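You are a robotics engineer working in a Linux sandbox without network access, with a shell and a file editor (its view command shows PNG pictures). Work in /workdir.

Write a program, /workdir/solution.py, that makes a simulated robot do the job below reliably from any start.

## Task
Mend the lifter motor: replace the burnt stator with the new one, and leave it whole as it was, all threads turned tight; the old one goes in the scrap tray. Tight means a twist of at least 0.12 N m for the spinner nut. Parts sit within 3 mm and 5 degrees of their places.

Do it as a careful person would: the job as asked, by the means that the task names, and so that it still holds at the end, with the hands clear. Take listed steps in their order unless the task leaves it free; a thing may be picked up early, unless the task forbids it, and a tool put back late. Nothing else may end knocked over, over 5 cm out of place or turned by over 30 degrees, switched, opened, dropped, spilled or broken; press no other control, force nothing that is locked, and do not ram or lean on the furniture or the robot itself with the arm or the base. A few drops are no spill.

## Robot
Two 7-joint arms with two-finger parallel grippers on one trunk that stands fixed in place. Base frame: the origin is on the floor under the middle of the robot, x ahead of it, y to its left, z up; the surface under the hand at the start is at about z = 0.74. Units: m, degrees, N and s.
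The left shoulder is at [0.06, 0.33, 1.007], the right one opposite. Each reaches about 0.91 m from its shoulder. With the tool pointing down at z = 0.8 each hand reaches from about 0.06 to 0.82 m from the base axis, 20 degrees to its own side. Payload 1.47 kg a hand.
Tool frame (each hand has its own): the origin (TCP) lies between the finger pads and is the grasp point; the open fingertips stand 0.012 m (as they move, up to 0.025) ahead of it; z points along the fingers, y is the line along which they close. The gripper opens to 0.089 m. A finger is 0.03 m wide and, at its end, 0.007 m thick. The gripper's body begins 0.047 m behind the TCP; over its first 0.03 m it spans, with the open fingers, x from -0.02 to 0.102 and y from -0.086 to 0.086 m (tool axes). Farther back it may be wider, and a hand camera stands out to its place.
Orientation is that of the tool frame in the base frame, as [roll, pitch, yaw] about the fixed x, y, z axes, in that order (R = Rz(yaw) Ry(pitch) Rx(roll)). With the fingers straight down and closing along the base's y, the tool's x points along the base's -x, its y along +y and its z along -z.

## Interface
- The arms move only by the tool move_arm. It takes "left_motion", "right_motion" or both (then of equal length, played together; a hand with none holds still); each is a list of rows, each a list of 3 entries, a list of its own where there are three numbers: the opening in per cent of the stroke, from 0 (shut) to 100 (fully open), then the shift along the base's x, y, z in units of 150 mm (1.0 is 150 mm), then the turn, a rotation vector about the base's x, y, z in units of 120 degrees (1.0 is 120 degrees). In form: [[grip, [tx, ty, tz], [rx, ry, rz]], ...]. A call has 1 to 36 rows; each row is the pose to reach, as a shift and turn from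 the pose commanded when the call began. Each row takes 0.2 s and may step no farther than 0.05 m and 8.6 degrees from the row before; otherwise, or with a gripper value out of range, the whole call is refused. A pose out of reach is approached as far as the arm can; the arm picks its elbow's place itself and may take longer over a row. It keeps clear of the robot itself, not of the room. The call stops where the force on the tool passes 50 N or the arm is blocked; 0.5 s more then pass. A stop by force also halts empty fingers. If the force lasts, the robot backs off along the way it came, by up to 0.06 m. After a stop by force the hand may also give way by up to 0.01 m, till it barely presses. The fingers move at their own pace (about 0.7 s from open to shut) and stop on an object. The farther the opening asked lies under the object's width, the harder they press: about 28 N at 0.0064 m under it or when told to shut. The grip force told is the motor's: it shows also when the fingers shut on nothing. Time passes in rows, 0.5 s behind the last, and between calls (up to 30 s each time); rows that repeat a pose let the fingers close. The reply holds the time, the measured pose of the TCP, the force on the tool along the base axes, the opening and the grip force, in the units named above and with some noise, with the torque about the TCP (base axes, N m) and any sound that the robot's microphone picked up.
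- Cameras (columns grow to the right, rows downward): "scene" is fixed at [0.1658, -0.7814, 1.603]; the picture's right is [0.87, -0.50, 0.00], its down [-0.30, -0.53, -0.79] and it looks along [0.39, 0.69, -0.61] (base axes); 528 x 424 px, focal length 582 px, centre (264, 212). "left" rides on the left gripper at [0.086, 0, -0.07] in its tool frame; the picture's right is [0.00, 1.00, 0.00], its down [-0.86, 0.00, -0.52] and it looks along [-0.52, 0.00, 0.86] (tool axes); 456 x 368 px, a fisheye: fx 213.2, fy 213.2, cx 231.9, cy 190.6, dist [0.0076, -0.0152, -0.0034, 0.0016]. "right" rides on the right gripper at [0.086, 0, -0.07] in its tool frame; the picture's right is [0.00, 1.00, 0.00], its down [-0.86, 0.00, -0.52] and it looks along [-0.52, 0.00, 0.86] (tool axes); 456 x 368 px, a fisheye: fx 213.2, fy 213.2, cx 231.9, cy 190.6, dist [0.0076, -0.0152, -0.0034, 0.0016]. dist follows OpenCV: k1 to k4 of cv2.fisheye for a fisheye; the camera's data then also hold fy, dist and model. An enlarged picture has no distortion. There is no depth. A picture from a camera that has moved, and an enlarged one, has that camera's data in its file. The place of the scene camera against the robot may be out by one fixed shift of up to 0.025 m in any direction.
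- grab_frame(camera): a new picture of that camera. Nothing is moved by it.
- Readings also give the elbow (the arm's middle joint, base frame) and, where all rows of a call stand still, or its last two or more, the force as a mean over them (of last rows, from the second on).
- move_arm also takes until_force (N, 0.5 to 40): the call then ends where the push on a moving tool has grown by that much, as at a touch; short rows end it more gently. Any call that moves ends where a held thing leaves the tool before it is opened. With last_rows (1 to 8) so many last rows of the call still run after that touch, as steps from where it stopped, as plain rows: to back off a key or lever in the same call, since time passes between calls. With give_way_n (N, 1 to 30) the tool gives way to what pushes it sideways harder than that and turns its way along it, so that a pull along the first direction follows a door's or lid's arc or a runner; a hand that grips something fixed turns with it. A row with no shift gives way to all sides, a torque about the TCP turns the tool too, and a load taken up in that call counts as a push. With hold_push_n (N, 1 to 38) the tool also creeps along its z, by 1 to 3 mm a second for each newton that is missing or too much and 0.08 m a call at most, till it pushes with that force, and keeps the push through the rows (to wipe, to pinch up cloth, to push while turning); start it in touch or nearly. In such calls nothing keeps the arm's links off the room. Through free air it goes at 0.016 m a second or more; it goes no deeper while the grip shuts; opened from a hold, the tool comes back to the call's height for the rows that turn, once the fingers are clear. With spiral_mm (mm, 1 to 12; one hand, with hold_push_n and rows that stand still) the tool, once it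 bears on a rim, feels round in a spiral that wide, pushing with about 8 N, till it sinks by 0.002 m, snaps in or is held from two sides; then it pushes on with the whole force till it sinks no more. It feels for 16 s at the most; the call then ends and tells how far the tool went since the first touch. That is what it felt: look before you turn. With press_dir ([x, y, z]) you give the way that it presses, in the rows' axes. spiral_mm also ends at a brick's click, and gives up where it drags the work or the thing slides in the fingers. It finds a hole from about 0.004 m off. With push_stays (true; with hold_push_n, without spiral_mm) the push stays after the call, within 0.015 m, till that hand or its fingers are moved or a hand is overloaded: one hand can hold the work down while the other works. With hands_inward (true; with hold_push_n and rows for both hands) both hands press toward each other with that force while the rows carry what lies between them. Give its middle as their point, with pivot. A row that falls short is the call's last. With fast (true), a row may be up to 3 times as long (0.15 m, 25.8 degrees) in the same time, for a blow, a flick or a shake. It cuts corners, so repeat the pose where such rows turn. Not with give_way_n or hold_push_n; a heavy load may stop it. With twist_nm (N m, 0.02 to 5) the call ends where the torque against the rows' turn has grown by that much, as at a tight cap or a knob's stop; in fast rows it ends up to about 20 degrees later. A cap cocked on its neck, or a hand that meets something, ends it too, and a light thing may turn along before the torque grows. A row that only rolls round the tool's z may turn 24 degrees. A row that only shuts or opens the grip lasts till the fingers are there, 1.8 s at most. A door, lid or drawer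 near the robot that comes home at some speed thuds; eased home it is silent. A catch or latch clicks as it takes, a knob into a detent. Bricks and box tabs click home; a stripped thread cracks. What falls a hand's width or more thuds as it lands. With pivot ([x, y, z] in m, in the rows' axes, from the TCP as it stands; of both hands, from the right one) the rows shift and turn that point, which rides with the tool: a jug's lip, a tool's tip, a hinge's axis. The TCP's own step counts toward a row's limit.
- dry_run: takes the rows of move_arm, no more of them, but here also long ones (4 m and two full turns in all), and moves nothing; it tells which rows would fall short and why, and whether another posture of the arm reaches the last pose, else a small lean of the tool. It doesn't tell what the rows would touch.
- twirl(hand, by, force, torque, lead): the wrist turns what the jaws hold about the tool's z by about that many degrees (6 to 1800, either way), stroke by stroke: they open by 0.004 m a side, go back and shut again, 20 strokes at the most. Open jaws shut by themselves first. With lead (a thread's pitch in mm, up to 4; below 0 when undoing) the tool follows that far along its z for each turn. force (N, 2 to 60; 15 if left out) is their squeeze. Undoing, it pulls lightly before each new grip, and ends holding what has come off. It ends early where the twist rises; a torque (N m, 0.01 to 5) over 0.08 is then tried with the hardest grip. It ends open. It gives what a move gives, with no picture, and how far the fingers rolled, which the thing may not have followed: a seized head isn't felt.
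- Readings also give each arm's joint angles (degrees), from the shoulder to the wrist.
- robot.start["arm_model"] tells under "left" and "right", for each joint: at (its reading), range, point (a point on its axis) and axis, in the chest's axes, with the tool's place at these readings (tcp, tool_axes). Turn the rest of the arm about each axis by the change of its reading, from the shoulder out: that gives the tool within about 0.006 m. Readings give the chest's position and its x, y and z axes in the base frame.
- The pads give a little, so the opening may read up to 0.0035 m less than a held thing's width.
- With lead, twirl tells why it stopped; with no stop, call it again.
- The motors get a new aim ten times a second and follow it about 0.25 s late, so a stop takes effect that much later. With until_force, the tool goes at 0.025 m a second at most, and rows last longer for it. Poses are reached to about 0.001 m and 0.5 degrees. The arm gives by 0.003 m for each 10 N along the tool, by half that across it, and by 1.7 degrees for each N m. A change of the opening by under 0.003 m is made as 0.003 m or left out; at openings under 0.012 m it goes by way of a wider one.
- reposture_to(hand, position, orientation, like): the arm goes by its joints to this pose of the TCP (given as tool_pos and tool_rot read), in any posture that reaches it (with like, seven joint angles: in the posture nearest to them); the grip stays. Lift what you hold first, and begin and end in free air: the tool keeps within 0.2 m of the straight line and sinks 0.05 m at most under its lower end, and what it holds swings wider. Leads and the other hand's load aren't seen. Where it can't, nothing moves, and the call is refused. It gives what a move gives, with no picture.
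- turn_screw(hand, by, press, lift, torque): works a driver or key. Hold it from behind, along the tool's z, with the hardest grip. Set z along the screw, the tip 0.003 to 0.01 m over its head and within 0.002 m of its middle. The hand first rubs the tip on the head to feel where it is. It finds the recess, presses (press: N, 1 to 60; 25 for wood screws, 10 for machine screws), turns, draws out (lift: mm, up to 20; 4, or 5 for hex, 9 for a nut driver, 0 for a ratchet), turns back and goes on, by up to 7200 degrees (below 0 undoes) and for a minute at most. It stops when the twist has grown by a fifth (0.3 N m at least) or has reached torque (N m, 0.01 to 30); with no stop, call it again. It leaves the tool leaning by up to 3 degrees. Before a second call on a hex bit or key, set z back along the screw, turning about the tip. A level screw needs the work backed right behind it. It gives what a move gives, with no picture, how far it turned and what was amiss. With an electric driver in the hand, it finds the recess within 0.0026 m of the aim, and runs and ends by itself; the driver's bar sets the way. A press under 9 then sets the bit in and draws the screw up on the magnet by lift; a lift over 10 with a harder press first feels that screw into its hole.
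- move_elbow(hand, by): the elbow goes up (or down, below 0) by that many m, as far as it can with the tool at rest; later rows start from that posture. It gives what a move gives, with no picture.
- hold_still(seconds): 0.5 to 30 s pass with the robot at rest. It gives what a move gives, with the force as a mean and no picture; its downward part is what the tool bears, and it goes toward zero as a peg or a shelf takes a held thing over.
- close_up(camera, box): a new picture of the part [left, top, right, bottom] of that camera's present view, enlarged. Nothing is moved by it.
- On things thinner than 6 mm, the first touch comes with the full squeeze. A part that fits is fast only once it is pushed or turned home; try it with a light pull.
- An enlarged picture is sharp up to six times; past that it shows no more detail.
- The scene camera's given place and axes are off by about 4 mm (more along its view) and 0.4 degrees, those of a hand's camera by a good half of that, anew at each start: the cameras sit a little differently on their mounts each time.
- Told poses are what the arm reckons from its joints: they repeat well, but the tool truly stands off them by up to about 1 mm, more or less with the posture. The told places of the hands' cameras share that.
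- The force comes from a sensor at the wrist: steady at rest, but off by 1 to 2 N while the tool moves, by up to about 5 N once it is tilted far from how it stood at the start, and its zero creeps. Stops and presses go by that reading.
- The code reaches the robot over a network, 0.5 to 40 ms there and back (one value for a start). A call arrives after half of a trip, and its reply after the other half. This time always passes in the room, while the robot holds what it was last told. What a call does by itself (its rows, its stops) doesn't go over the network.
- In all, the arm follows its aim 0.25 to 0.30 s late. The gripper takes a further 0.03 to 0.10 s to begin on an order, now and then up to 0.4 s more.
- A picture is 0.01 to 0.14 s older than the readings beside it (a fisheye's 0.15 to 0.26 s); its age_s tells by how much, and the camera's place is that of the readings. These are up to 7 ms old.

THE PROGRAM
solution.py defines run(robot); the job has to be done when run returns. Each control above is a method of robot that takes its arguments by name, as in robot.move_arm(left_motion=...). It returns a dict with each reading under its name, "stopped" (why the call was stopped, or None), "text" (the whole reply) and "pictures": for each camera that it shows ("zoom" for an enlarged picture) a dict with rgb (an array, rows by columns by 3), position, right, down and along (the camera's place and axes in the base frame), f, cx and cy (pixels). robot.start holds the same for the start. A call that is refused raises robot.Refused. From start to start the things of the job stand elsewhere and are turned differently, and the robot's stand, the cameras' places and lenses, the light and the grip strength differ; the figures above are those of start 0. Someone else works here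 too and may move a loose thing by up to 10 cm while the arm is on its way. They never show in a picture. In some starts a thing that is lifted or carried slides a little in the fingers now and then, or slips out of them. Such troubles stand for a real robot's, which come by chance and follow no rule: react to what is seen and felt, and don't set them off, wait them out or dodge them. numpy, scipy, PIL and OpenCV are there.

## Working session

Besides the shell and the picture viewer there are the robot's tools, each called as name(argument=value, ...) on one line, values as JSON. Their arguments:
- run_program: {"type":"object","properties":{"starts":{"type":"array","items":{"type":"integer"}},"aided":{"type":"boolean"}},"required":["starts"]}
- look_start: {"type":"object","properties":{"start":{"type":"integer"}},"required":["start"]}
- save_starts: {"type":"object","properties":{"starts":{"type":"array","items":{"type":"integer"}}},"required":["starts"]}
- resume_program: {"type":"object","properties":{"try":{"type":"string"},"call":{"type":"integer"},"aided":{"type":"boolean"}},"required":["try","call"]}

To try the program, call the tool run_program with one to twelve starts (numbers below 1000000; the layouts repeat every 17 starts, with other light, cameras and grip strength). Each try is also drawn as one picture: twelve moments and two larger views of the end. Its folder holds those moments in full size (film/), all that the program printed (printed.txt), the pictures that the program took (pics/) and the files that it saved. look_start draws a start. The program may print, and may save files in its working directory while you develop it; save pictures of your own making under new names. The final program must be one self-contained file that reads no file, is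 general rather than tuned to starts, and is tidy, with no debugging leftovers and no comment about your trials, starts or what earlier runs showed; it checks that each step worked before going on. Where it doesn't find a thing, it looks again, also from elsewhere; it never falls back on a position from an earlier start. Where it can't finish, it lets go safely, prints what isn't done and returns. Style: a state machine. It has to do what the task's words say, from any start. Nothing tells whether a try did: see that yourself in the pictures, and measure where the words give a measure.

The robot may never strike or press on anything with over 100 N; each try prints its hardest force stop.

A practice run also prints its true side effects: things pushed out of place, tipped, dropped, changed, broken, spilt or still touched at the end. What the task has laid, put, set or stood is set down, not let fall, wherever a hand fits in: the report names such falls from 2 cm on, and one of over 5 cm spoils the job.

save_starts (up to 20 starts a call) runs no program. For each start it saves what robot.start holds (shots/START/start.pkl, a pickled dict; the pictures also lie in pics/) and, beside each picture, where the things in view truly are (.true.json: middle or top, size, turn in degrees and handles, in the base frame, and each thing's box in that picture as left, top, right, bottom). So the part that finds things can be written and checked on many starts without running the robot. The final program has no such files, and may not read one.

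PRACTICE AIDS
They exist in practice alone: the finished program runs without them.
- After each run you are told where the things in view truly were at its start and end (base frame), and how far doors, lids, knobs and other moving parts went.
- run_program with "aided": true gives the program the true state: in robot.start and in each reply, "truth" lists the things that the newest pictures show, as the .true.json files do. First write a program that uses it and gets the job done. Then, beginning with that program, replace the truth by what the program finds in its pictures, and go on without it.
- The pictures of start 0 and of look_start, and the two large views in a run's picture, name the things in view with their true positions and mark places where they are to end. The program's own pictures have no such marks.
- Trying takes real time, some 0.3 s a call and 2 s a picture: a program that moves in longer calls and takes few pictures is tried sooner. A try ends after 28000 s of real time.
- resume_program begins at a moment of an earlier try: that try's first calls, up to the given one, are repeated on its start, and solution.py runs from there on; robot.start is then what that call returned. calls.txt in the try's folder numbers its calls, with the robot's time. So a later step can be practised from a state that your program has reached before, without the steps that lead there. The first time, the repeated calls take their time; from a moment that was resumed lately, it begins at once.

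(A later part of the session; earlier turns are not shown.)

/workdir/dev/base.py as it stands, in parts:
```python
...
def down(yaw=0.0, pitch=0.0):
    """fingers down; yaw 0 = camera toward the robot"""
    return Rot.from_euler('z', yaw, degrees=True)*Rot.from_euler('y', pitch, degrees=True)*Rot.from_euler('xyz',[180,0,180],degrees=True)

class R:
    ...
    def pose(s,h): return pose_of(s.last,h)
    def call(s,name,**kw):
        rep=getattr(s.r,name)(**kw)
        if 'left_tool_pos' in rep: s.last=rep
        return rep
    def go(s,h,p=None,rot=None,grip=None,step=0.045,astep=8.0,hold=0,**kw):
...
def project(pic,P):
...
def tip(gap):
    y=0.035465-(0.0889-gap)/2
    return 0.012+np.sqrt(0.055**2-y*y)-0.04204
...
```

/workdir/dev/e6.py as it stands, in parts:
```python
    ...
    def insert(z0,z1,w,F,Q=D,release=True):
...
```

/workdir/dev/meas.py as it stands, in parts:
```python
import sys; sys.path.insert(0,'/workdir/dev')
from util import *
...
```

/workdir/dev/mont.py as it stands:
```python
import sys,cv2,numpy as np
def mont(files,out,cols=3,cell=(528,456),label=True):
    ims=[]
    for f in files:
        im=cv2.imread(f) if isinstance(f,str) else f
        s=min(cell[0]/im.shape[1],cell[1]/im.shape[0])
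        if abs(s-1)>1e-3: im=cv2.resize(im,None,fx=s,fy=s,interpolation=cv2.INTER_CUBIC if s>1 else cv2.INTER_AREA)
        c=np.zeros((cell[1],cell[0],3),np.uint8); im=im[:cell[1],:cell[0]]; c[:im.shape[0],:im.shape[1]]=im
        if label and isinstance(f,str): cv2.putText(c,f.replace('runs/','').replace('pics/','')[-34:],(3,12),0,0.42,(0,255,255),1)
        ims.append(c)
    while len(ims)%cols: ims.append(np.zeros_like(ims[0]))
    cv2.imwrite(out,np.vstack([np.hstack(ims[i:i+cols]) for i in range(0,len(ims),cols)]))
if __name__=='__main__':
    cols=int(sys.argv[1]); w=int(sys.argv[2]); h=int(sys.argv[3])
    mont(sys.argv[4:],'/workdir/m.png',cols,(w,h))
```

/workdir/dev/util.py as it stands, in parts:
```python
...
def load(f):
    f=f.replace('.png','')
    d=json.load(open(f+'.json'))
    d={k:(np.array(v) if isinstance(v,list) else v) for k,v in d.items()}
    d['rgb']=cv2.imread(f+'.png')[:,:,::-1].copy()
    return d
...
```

View /workdir/m.png

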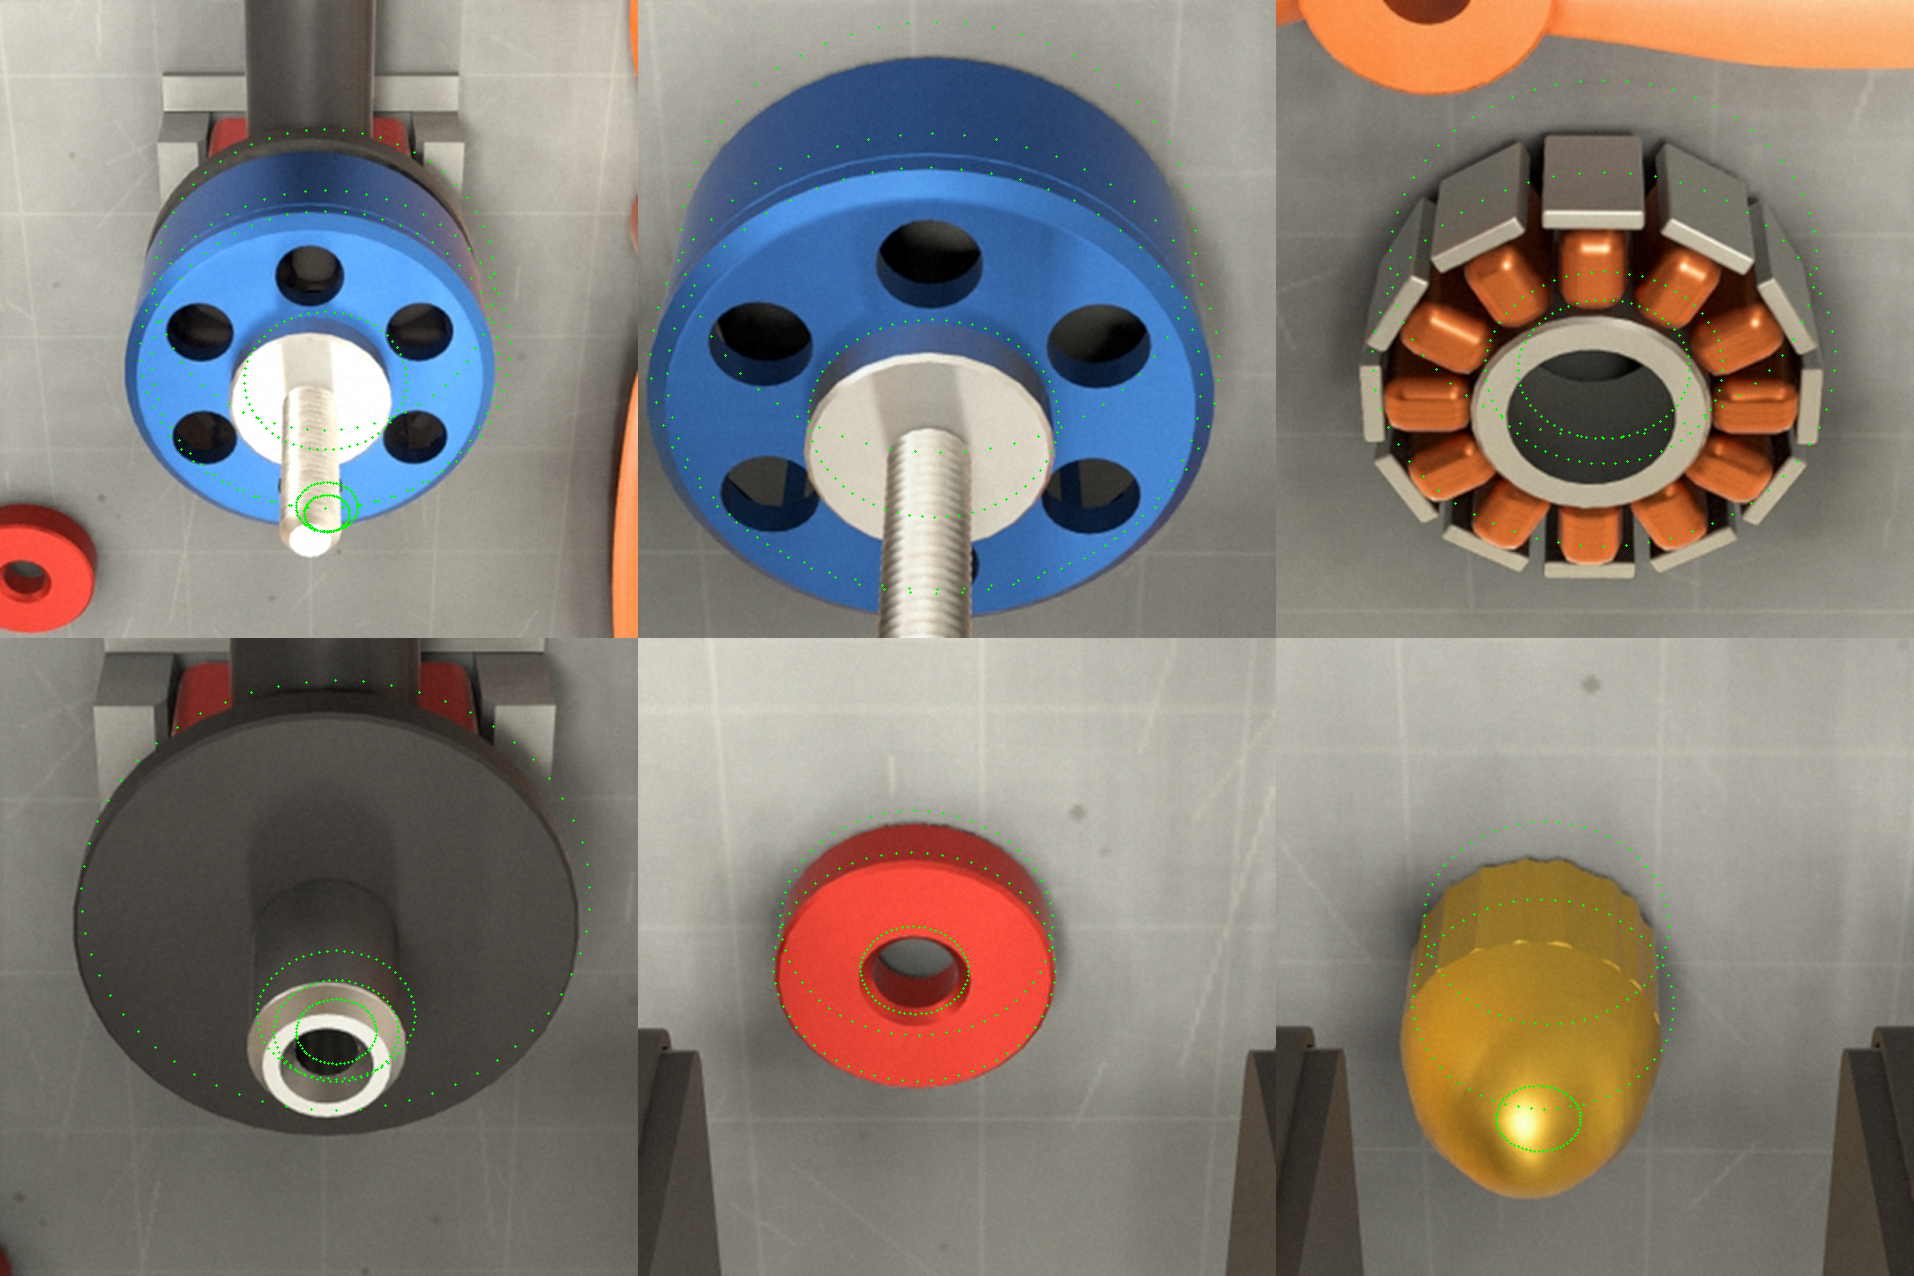

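```bash
cd /workdir; cat > dev/e7.py <<'EOF'
def run(robot):
    r=R(robot); h='left'; Z=np.array([0,0,1.])
    pic=r.call('grab_frame',camera=h)['pictures'][h]
    p,q=r.pose(h); mount={k:q.inv().apply(np.array(pic[k])-(p if k=='position' else 0)) for k in('position','right','down','along')}
    print(mount)
    def z2(P,half):
        p,q=r.pose(h); c=dict(pic); c.update({k:q.apply(v)+(p if k=='position' else 0) for k,v in mount.items()})
        u,v=project(c,P)[0]; u=int(u); v=int(v)
        return r.call('close_up',camera=h,box=[u-half,v-half,u+half,v+half])['pictures']['zoom']
    data={}
    r.go(h,[0.64,0.13,0.88],grip=100)
    for nm,P in dict(post=(0.641,0.13,0.79),bell=(0.562,-0.001,0.775),nut=(0.551,0.071,0.766),washer=(0.595,0.069,0.757),burnt=(0.641,0,0.761),hub=(0.694,0.129,0.759),stator=(0.728,0.141,0.761)).items():
        P=np.array(P); data[nm]=[]
        for yaw,dz in ((-90,0.06),(-20,0.06),(-90,0.11),(-180,0.06),(-260,0.06),(-180,0.09)):
            if nm=='stator' and yaw==-180: dz=0.06
            if nm=='stator' and yaw==-180: continue
            p=P+dz*Z; p[2]=max(p[2],0.83)
            r.go(h,p,down(yaw),hold=2)
            z=z2(P,42); z['tool']=r.pose(h); data[nm].append(z)
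    data['finger']=[]
    r.go(h,[0.45,0.13,0.9],down(-90))
    for g in (100,60,30):
        r.go(h,grip=g,hold=4)
        p,q=r.pose(h)
        for s in (-1,1):
            z=z2(p+q.apply([0.012,s*r.last['left_finger_gap']/2,tip(r.last['left_finger_gap'])-0.004]),38); z['tool']=r.pose(h); z['gap']=r.last['left_finger_gap']; data['finger'].append(z)
    for v in data.values():
        for z in v: z['tool']=(z['tool'][0],z['tool'][1].as_matrix())
    pickle.dump(data,open('cal.pkl','wb'))
EOF
cat dev/base.py dev/e7.py > solution.py
```

```text
(no output)
```

resume_program(try="007_start6", call=206)

```text
start 6: the program ran to its end; ended at 504 s after 92 calls; force stops 0; side effects: none; picture: runs/009_start6/film.png
truly, at the start (base frame, m): new stator middle [0.723, 0.141, 0.761], turned 149.0 degrees; lifter propeller middle [0.64, 0.13, 0.808], turned -90.0 degrees; propeller washer middle [0.64, 0.13, 0.816], turned -90.0 degrees; motor bell middle [0.64, 0.13, 0.804], turned -90.0 degrees; spinner nut middle [0.64, 0.13, 0.832], turned -90.0 degrees; burnt stator middle [0.64, 0.13, 0.785], turned -90.0 degrees; scrap tray top [0.67, -0.109, 0.753], turned 133.0 degrees; motor boom middle [0.64, 0.195, 0.774], turned -90.0 degrees; motor repair board middle [0.64, 0.13, 0.755], turned -90.0 degrees; scrap tray middle [0.67, -0.111, 0.761], turned 133.0 degrees
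truly, at the end (base frame, m): new stator middle [0.728, 0.141, 0.761], turned 150.0 degrees; lifter propeller middle [0.694, 0.129, 0.759], turned -87.0 degrees; propeller washer middle [0.595, 0.069, 0.757], turned -90.0 degrees; motor bell middle [0.562, -0.001, 0.777], turned -90.0 degrees; spinner nut middle [0.551, 0.071, 0.766], turned -106.0 degrees; burnt stator middle [0.641, 0.0, 0.761], turned -89.0 degrees; scrap tray top [0.67, -0.11, 0.753], turned 133.0 degrees; motor boom middle [0.64, 0.195, 0.774], turned -90.0 degrees; motor repair board middle [0.641, 0.13, 0.755], turned -90.0 degrees; scrap tray middle [0.67, -0.112, 0.761], turned 133.0 degrees
{'position': array([ 0.08545361,  0.00037417, -0.07089818]), 'right': array([-0.00195326,  1.0000027 ,  0.00215216]), 'down': array([-8.55516317e-01, -6.06420410e-04, -5.17718692e-01]), 'along': array([-0.51762008, -0.00288453,  0.85550831])}
```

```bash
cd /workdir; ls runs/009_start6; P=runs/009_start6/pics; python3 dev/mont.py 8 240 240 $(ls $P/*zoom.png | tail -46)
```

```text
cal.pkl
calls.txt
film
film.png
pics
printed.txt
solution.py
```

View /workdir/m.png

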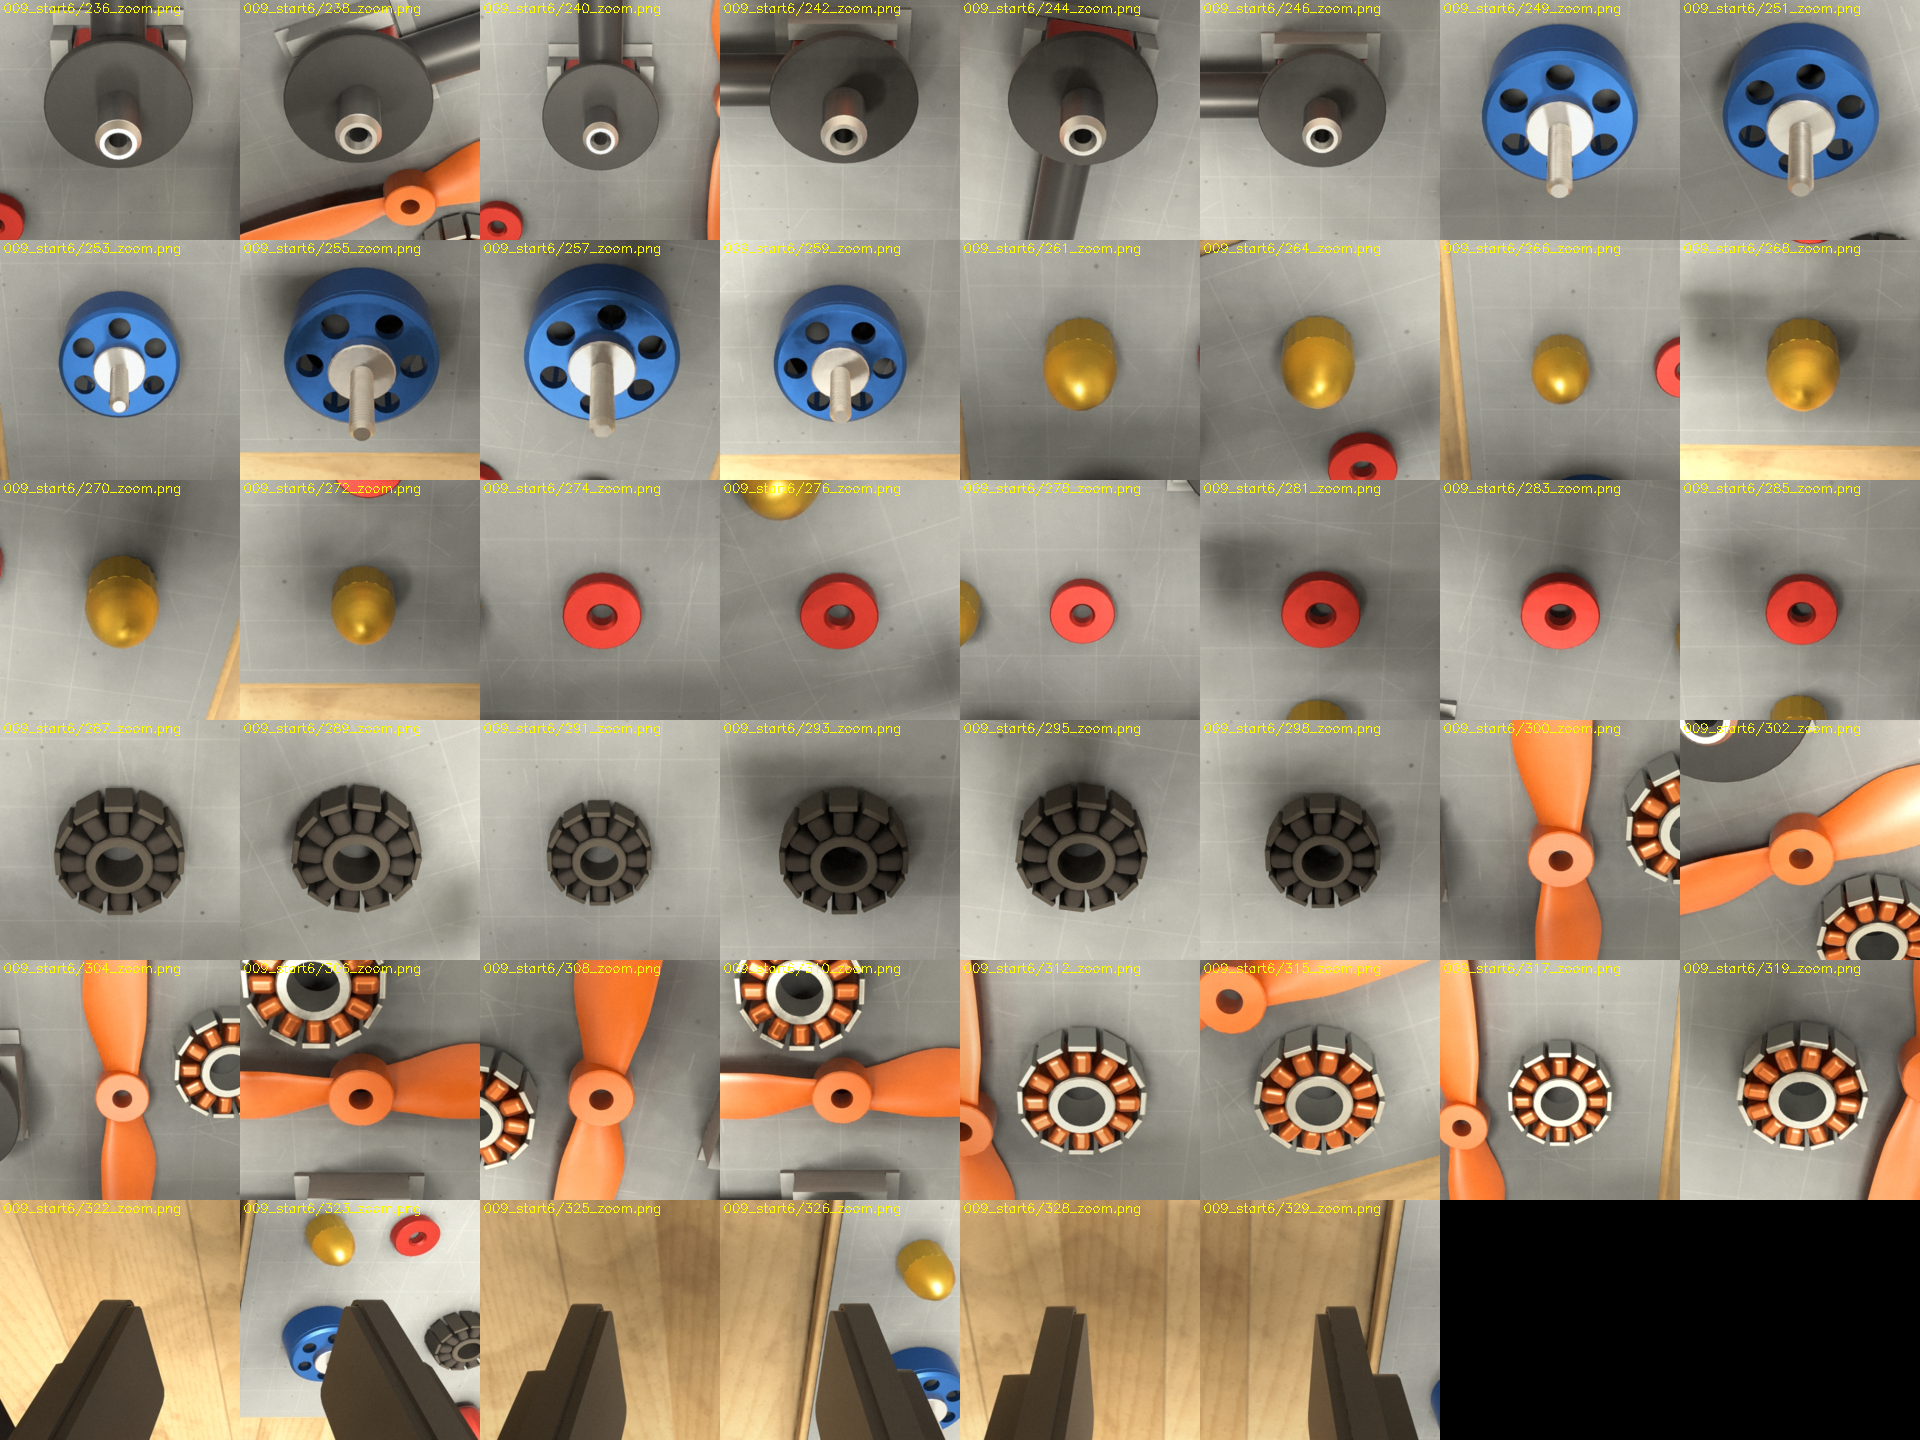

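```bash
cd /workdir; python3 -c "
import pickle,numpy as np
np.set_printoptions(precision=2,suppress=True,linewidth=200)
from scipy.spatial.transform import Rotation as Rot
d=pickle.load(open('runs/009_start6/cal.pkl','rb'))
N=np.array([[0,1,0],[-0.8556,0,-0.5176],[-0.5176,0,0.8556]]).T
for k,v in list(d.items())[:3]:
  for z in v:
    p,R=z['tool']; A=np.c_[z['right'],z['down'],z['along']]
    print(k,1000*R.T@(z['position']-p),Rot.from_matrix(R.T@A@N.T).as_rotvec(degrees=True),z['age_s'],z['f'],z['cx'],z['cy'])
for s in range(17):
    d=pickle.load(open(f'shots/{s}/start.pkl','rb'))
    o=[]
    for h in('left','right'):
        z=d['pictures'][h];p=np.array(d[h+'_tool_pos']);R=Rot.from_euler('xyz',d[h+'_tool_rot'],degrees=True).as_matrix();A=np.c_[z['right'],z['down'],z['along']]
        o+=[1000*R.T@(z['position']-p),Rot.from_matrix(R.T@A@N.T).as_rotvec(degrees=True)]
    print(s,*o)
"
python3 dev/mont.py 3 640 640 runs/009_start6/pics/32[2356]_zoom.png runs/009_start6/pics/32[89]_zoom.png
```

```text
post [ 85.5   0.3 -70.7] [0.07 0.05 0.04] 0.174 1121.2 227.1 186.7
post [ 85.36  -0.35 -71.1 ] [-0.02  0.17  0.09] 0.171 1122.9 233.0 192.2
post [ 85.35   0.2  -70.8 ] [0.12 0.1  0.03] 0.169 1106.1 227.5 357.4
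post [ 85.82   0.05 -70.65] [ 0.07 -0.09  0.  ] 0.165 1121.2 232.7 181.2
post [ 85.94  -0.55 -70.7 ] [-0.08  0.02  0.05] 0.162 1124.6 227.1 197.7
post [ 86.27   0.35 -71.05] [ 0.02 -0.1   0.05] 0.192 1117.8 232.7 291.9
bell [ 85.25   0.15 -71.  ] [0.09 0.06 0.02] 0.188 1122.9 233.0 192.2
bell [ 85.35  -0.44 -71.  ] [-0.02  0.16  0.08] 0.186 1122.9 227.5 192.2
bell [ 85.05   0.33 -70.9 ] [0.11 0.07 0.09] 0.184 1107.8 227.2 346.6
bell [ 85.68   0.22 -70.85] [ 0.03 -0.02  0.  ] 0.19 1122.9 233.0 192.2
bell [ 85.72  -0.14 -71.  ] [-0.12 -0.01  0.08] 0.187 1121.2 232.7 186.7
bell [ 85.75   0.57 -70.8 ] [-0.03 -0.06  0.1 ] 0.183 1117.8 227.1 297.4
nut [ 85.48  -0.15 -70.75] [0.06 0.02 0.04] 0.18 1124.6 227.1 209.1
nut [ 85.19  -0.11 -71.05] [0.03 0.12 0.1 ] 0.187 1124.6 232.7 208.8
nut [ 85.55  -0.08 -70.9 ] [0.08 0.01 0.02] 0.185 1106.1 232.9 351.9
nut [ 85.78   0.08 -70.75] [ 0.04 -0.1   0.03] 0.181 1124.6 227.1 209.1
nut [ 86.    -0.02 -70.8 ] [-0.09 -0.    0.12] 0.178 1124.6 232.7 208.8
nut [ 85.75   0.15 -70.7 ] [ 0.05 -0.1   0.04] 0.165 1117.8 232.7 291.9
0 [ 86.08  -0.15 -70.75] [ 0.03 -0.02  0.12] [ 85.78  -0.35 -70.05] [-0.01  0.01  0.11]
1 [ 85.98  -0.12 -70.85] [ 0.01  0.05 -0.06] [ 85.7  -0.3 -70. ] [ 0.03  0.   -0.1 ]
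2 [ 85.38  -0.05 -70.85] [0.02 0.08 0.  ] [ 85.3  -0.  -70.3] [ 0.04  0.09 -0.05]
3 [ 85.4  -0.  -70.8] [ 0.04  0.07 -0.06] [ 85.5   0.2 -70.3] [ 0.03  0.1  -0.06]
4 [ 85.7   0.1 -70.7] [-0.07  0.01 -0.01] [ 85.8    0.03 -70.1 ] [-0.12  0.06  0.01]
5 [ 86.    0.5 -70.9] [-0.01  0.04  0.01] [ 85.68   0.3  -70.05] [0.01 0.03 0.07]
6 [ 85.4   -0.25 -71.1 ] [0.01 0.1  0.03] [ 85.3    0.15 -70.1 ] [-0.02  0.16  0.06]
7 [ 85.85   0.22 -71.  ] [-0.03  0.13 -0.01] [ 86.3  -0.4 -70.1] [ 0.03  0.08 -0.08]
8 [ 85.68  -0.53 -70.65] [-0.01 -0.05 -0.07] [ 85.4   -0.18 -70.1 ] [-0.01 -0.01 -0.09]
9 [ 85.38   0.03 -71.15] [ 0.09 -0.05 -0.05] [ 85.38  -0.   -70.35] [ 0.04  0.   -0.05]
10 [ 85.6   -0.15 -70.4 ] [-0.   -0.03 -0.07] [ 85.6  -0.1 -70. ] [-0.03 -0.02 -0.01]
11 [ 85.72  -0.2  -70.85] [0.03 0.03 0.  ] [ 85.1    0.05 -69.8 ] [ 0.08  0.04 -0.03]
12 [ 85.7    0.13 -70.7 ] [-0.07  0.09  0.02] [ 85.6  -0.4 -70.2] [-0.07  0.06  0.01]
13 [ 85.4   -0.05 -70.6 ] [-0.03  0.09  0.04] [ 85.4  -0.  -70. ] [-0.04  0.17 -0.04]
14 [ 86.02   0.   -70.55] [ 0.09 -0.01 -0.05] [ 85.9   0.1 -70.2] [ 0.08 -0.02 -0.06]
15 [ 85.6    0.15 -70.9 ] [-0.03  0.08 -0.  ] [ 86.04   0.43 -70.  ] [ 0.04  0.02 -0.01]
16 [ 85.62  -0.05 -70.75] [-0.01 -0.05  0.03] [ 85.5   0.3 -69.6] [ 0.01 -0.01 -0.06]
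```

View /workdir/m.png

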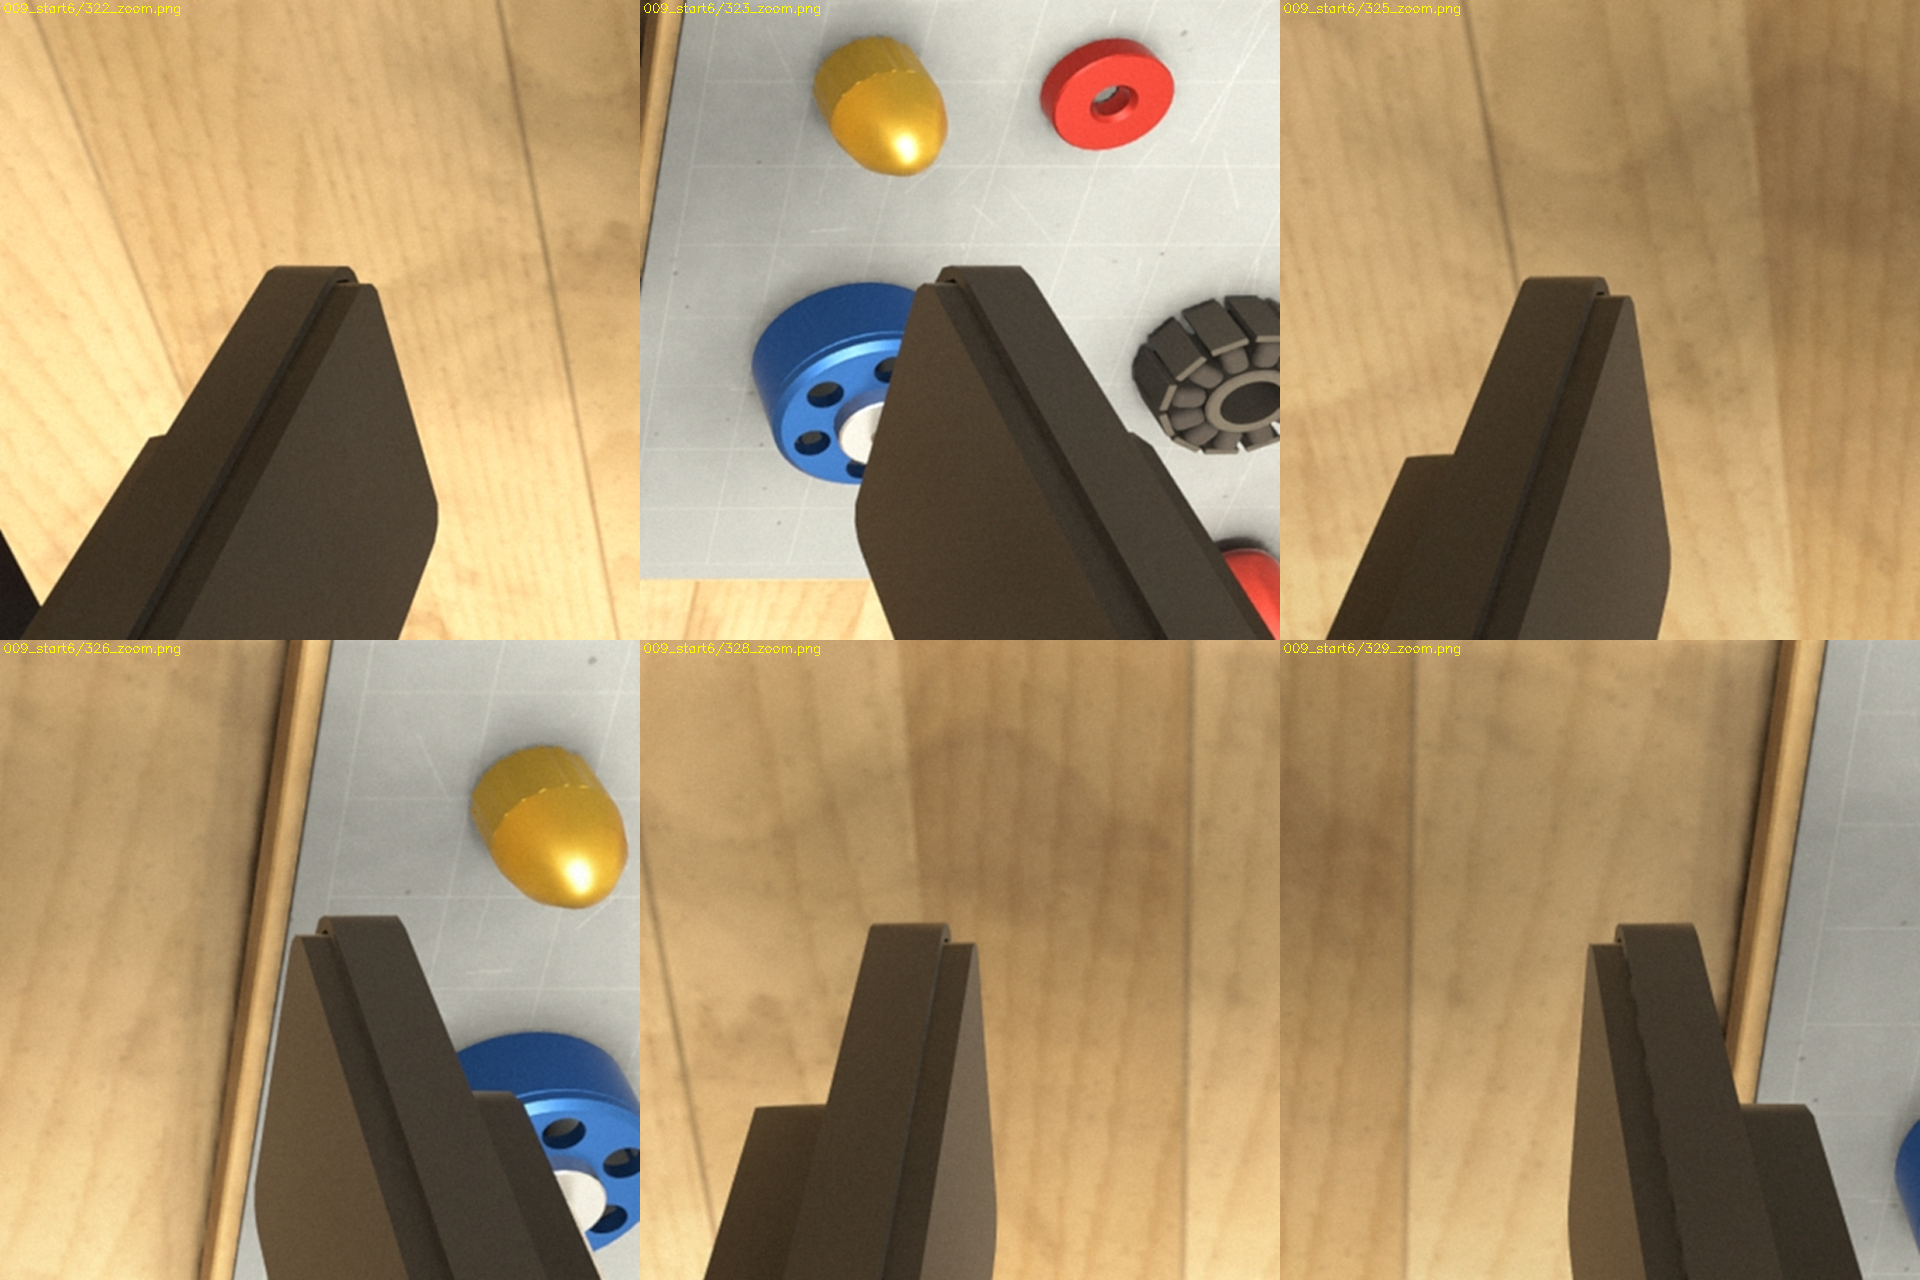

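```bash
cd /workdir; cat > dev/calib.py <<'EOF'
import sys,pickle; sys.path.insert(0,'/workdir/dev')
import numpy as np, cv2
from scipy.spatial.transform import Rotation as Rot
from scipy.optimize import least_squares
from scipy.ndimage import map_coordinates
from mont import mont
np.set_printoptions(precision=2,suppress=True,linewidth=200)
D=pickle.load(open('/workdir/runs/009_start6/cal.pkl','rb'))
CH=dict(blue=(-1,0,1),red=(1,-2,0.3),gold=(0,1,-1),orange=(1,0,-1),light=(.33,.33,.33),steel=(0,0,1))
def cam(z,c):
    A=np.array([z['right'],z['down'],z['along']])
    return z['position']+A.T@c[:3]/1000, Rot.from_rotvec(c[3:],degrees=True).as_matrix()@A
def proj(z,c,P):
    e,A=cam(z,c); q=(P-e)@A.T
    return np.c_[z['cx']+z['f']*q[:,0]/q[:,2],z['cy']+z['f']*q[:,1]/q[:,2]]
# circles: (R of centre, angle, r, h, channel, sign, mode)
def shape(nm,s):
    if nm=='bell':
        return [(0,0,s[0],s[1],'blue',1,'hull'),(0,0,s[0],s[2],'blue',1,'hull'),(0,0,s[3],s[4],'blue',1,'hull')]+[(s[5],60*k+s[9],s[6],s[4],'blue',-1,'all') for k in range(6)]+[(0,0,s[7],s[8],'blue',-1,'far')]
    if nm=='washer': return [(0,0,s[0],s[1],'red',1,'hull'),(0,0,s[0],s[2],'red',1,'hull'),(0,0,s[3],s[4],'light',-1,'all')]
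    if nm=='nut': return [(0,0,s[0],0.3,'gold',1,'hull'),(0,0,s[0],s[1],'gold',1,'hull')]+[(0,0,s[2+i],h,'gold',1,'hull') for i,h in enumerate((14,17,20,22.5,24.5))]
    if nm=='post': return [(0,0,s[0],s[1],'light',1,'near'),(0,0,s[2],s[3],'light',-1,'far'),(0,0,s[4],s[5],'light',1,'far'),(0,0,s[6],s[7],'light',-1,'near')]
    if nm=='hub': return [(0,0,s[0],s[1],'light',-1,'all'),(0,0,s[2],s[1],'light',1,'near')]
    if nm in('stator','burnt'): return [(0,0,s[0],s[1],'steel',-1,'all'),(0,0,s[2],s[1],'steel',1,'all')]+([(0,0,s[3],s[4],'light',-1,'hull'),(0,0,s[3],s[5],'light',-1,'hull')] if nm=='burnt' else [])
S=dict(bell=[21,0,17.5,19.5,19,14,3.5,9,22,30],washer=[11,0.4,5.6,4.3,6],nut=[10,11,9.5,8.5,6.8,4.6,1.5],post=[6,39,21,24,4.8,41,3.6,41],hub=[3.4,10,9],stator=[6.5,14,9],burnt=[6.5,14,9,17.5,0.3,13.7])
P0=dict(post=(0.6405,0.13),bell=(0.562,-0.001),nut=(0.551,0.071),washer=(0.595,0.069),burnt=(0.641,0),hub=(0.694,0.129),stator=(0.728,0.141))
names=list(S)
def pts(nm,s,p,ci,ang):
    C=np.array([c[:4] for c in shape(nm,s)],float)[ci]
    return np.c_[p[0]+C[:,0]*np.cos(np.radians(C[:,1]))+C[:,2]*np.cos(ang),p[1]+C[:,0]*np.sin(np.radians(C[:,1]))+C[:,2]*np.sin(ang),p[2]+C[:,3]]/1000
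def samples(nm,s,p,z,c):
    sh=shape(nm,s); e,_=cam(z,c); toward=np.arctan2(e[1]-p[1]/1000,e[0]-p[0]/1000)
    CI=[];AN=[];NO=[]
    for i,k in enumerate(sh):
        if k[6]=='hull': continue
        a=np.linspace(0,2*np.pi,48 if k[2]>4 else 24,endpoint=False); co=np.cos(a-toward)
        a=a[{'all':co>-2,'near':co>0,'far':co<0}[k[6]]]; ci=np.full(len(a),i)
        t=proj(z,c,pts(nm,s,p,ci,a+1e-3))-proj(z,c,pts(nm,s,p,ci,a)); t/=np.linalg.norm(t,axis=1)[:,None]
        CI.append(ci);AN.append(a);NO.append(np.c_[-t[:,1],t[:,0]])
    hi=[i for i,k in enumerate(sh) if k[6]=='hull']
    if hi:
        ci=np.repeat(hi,360); a=np.tile(np.radians(np.arange(360)),len(hi)); uv=proj(z,c,pts(nm,s,p,ci,a))
        b=np.linspace(0,2*np.pi,90,endpoint=False); n=np.c_[np.cos(b),np.sin(b)]; j=(uv@n.T).argmax(0)
        CI.append(ci[j]);AN.append(a[j]);NO.append(n)
    return np.concatenate(CI),np.concatenate(AN),np.vstack(NO)
def grads(z,nm,s,ci,uv,n,R):
    sh=shape(nm,s); d=np.arange(-R,R+.1,0.5); G=np.zeros((len(ci),len(d)))
    for i in set(ci):
        m=ci==i; key=sh[i][4]
        if key not in z: z[key]=cv2.GaussianBlur(z['rgb'].astype(np.float32)@np.float32(CH[key]),(0,0),1.0)
        q=uv[m,None]+d[None,:,None]*n[m,None]
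        pr=map_coordinates(z[key],[q[...,1],q[...,0]],order=1,mode='nearest')
        G[m]=-np.gradient(pr,0.5,axis=1)*sh[i][5]
    return d,G
def edges(z,nm,s,ci,uv,n,R):
    d,G=grads(z,nm,s,ci,uv,n,R)
    j=(G*np.exp(-.5*(d/R*1.5)**2)).argmax(1); 
    i=np.arange(len(j))
    for _ in range(3):
        j=np.clip(j,1,len(d)-2); j=j+(G[i,j+1]>G[i,j])-((G[i,j-1]>G[i,j])&~(G[i,j+1]>G[i,j]))
    ok=(j>0)&(j<len(d)-1); j=np.clip(j,1,len(d)-2)
    a,b,cc=G[i,j-1],G[i,j],G[i,j+1]
    return d[j]+0.25*np.clip((a-cc)/(a-2*b+cc-1e-9),-1,1), ok&(b>2)
c=np.array([-0.7,2.0,-1.0,0,0,0.]); P={k:np.array([v[0]*1000,v[1]*1000,754.]) for k,v in P0.items()}; S={k:np.array(v,float) for k,v in S.items()}; S0={k:v.copy() for k,v in S.items()}
def coarse(z,nm,ci,uv,n):
    best=None
    g={}
    sh=shape(nm,S[nm]); sx=np.arange(-36,37,2); U,V=np.meshgrid(sx,sx); sc=0
    for i in set(ci):
        im=cv2.GaussianBlur(z['rgb'].astype(np.float32)@np.float32(CH[sh[i][4]]),(0,0),2.0); gy,gx=np.gradient(im); m=ci==i
        u=np.clip((uv[m,0,None,None]+U).round().astype(int),0,455); v=np.clip((uv[m,1,None,None]+V).round().astype(int),0,455)
        sc=sc+np.tanh(-sh[i][5]*(gx[v,u]*n[m,0,None,None]+gy[v,u]*n[m,1,None,None])/6).sum(0)
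    k=np.unravel_index(sc.argmax(),sc.shape); return np.array([U[k],V[k]])
for it,R in enumerate((6,6,5,4,3,3)):
    obs=[]
    for nm in names:
        for z in D[nm]:
            ci,an,n=samples(nm,S[nm],P[nm],z,c); uv=proj(z,c,pts(nm,S[nm],P[nm],ci,an))
            if it==0: uv=uv+coarse(z,nm,ci,uv,n)
            else: uv=uv+z['off']
            d,ok=edges(z,nm,S[nm],ci,uv,n,R)
            obs.append((nm,z,ci[ok],an[ok],n[ok],(uv+d[:,None]*n)[ok]))
    def unpack(x):
        cc=x[:6]; i=6; PP={};SS={}
        for nm in names:
            PP[nm]=np.r_[x[i:i+2],754]; i+=2; SS[nm]=x[i:i+len(S[nm])]; i+=len(S[nm])
        return cc,PP,SS,x[i:].reshape(-1,2)
    x0=np.concatenate([c]+[np.r_[P[nm][:2],S[nm]] for nm in names]+[np.zeros(2*len(obs))])
    def res(x):
        cc,PP,SS,off=unpack(x); r=[]
        for (nm,z,ci,an,n,e),o in zip(obs,off): r.append(((proj(z,cc,pts(nm,SS[nm],PP[nm],ci,an))+o-e)*n).sum(1))
        r=np.concatenate(r); r=np.sign(r)*np.sqrt(2*np.log1p(r*r/(2*0.8**2)))
        pri=[(SS[nm]-S0[nm])/1.0 for nm in names]+[cc[3:]/0.1, off.ravel()/0.7,(SS['bell'][1:2])/0.02,(SS['washer'][4:5]-6)/0.02,(SS['hub'][1:2]-10)/0.02,(SS['stator'][1:2]-14)/0.02]
        return np.concatenate([r]+pri)
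    sol=least_squares(res,x0,max_nfev=12,x_scale=1.0); c,P,S,off=unpack(sol.x)
    for o,ob in zip(off,obs): ob[1]['off']=o
    print(it,sol.cost,c,'off rms px',np.sqrt((off**2).mean(0)))
for nm in names: print(nm,P[nm],S[nm], np.array([z['off'] for z in D[nm]]).ravel())
ims=[]
for nm in names:
    for z in (D[nm][0],D[nm][3]):
        ci,an,n=samples(nm,S[nm],P[nm],z,c); uv=proj(z,c,pts(nm,S[nm],P[nm],ci,an))+z['off']
        im=cv2.resize(z['rgb'][:,:,::-1],None,fx=1.5,fy=1.5,interpolation=cv2.INTER_CUBIC)
        for u,v in (uv+.5)*1.5-.5: cv2.circle(im,(int(round(u)),int(round(v))),1,(0,255,0),-1)
        ims.append(im[80:560,102:582])
mont(ims,'/workdir/m.png',4,(480,480))
EOF
time python3 dev/calib.py
```

```text
0 1282.6915069236272 [ 0.06 -1.93  0.33 -0.07 -0.07 -0.03] off rms px [0.77 1.11]
1 1307.8096145821887 [ 0.05 -1.93  0.41 -0.07 -0.07 -0.03] off rms px [0.77 1.1 ]
2 1274.7932886474891 [ 0.05 -1.94  0.36 -0.06 -0.08 -0.03] off rms px [0.77 1.1 ]
3 1166.7755475382662 [ 0.05 -1.97  0.36 -0.05 -0.07 -0.03] off rms px [0.77 1.1 ]
4 1013.4810998824789 [ 0.04 -2.07  0.33 -0.02 -0.08 -0.03] off rms px [0.76 1.07]
5 957.6648433355617 [ 0.05 -2.09  0.35 -0.02 -0.08 -0.03] off rms px [0.76 1.06]
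bell [561.49  -1.24 754.  ] [21.06  0.02 16.07 19.5  17.76 14.05  3.71  9.04 21.34 29.62] [ 0.48  0.39  1.13  0.36  0.07  1.11  1.32  2.15 -0.12  2.71  0.5   0.24]
washer [595.24  68.78 754.  ] [10.94  0.18  5.62  4.36  5.99] [ 0.7   0.58 -0.06 -3.11 -0.5  -1.22  0.29 -0.56 -1.47 -0.72 -0.28  0.69]
nut [550.58  70.16 754.  ] [ 9.89 11.85  9.39  8.67  6.96  4.6   1.5 ] [ 0.18 -0.23  0.41  1.04 -0.96 -0.69 -0.34  0.82 -0.34 -0.71  0.13  0.35]
post [640.7  129.12 754.  ] [ 6.06 38.46 21.07 23.37  4.83 40.96  3.55 40.99] [ 0.36  1.83 -0.99 -2.03 -0.42 -0.56 -1.62  0.66 -1.8  -0.25  0.08  0.04]
hub [693.84 128.78 754.  ] [ 3.31 10.    9.17] [ 0.58  0.25  0.17  0.36 -0.12 -1.22 -0.51 -0.55  1.36 -0.08  0.93  0.08]
stator [728.01 140.03 754.  ] [ 6.31 13.99  8.68] [ 1.23 -0.89 -0.19 -0.89 -0.67  0.05  0.21 -0.94]
burnt [640.48  -0.99 754.  ] [ 6.35 13.38  9.   17.5   1.22 11.84] [-0.27 -0.32  0.11 -0.93 -0.01  1.1  -0.75 -0.33 -0.48  0.81  1.38  0.19]
real	0m34.041s
user	0m47.804s
sys	0m0.392s
```

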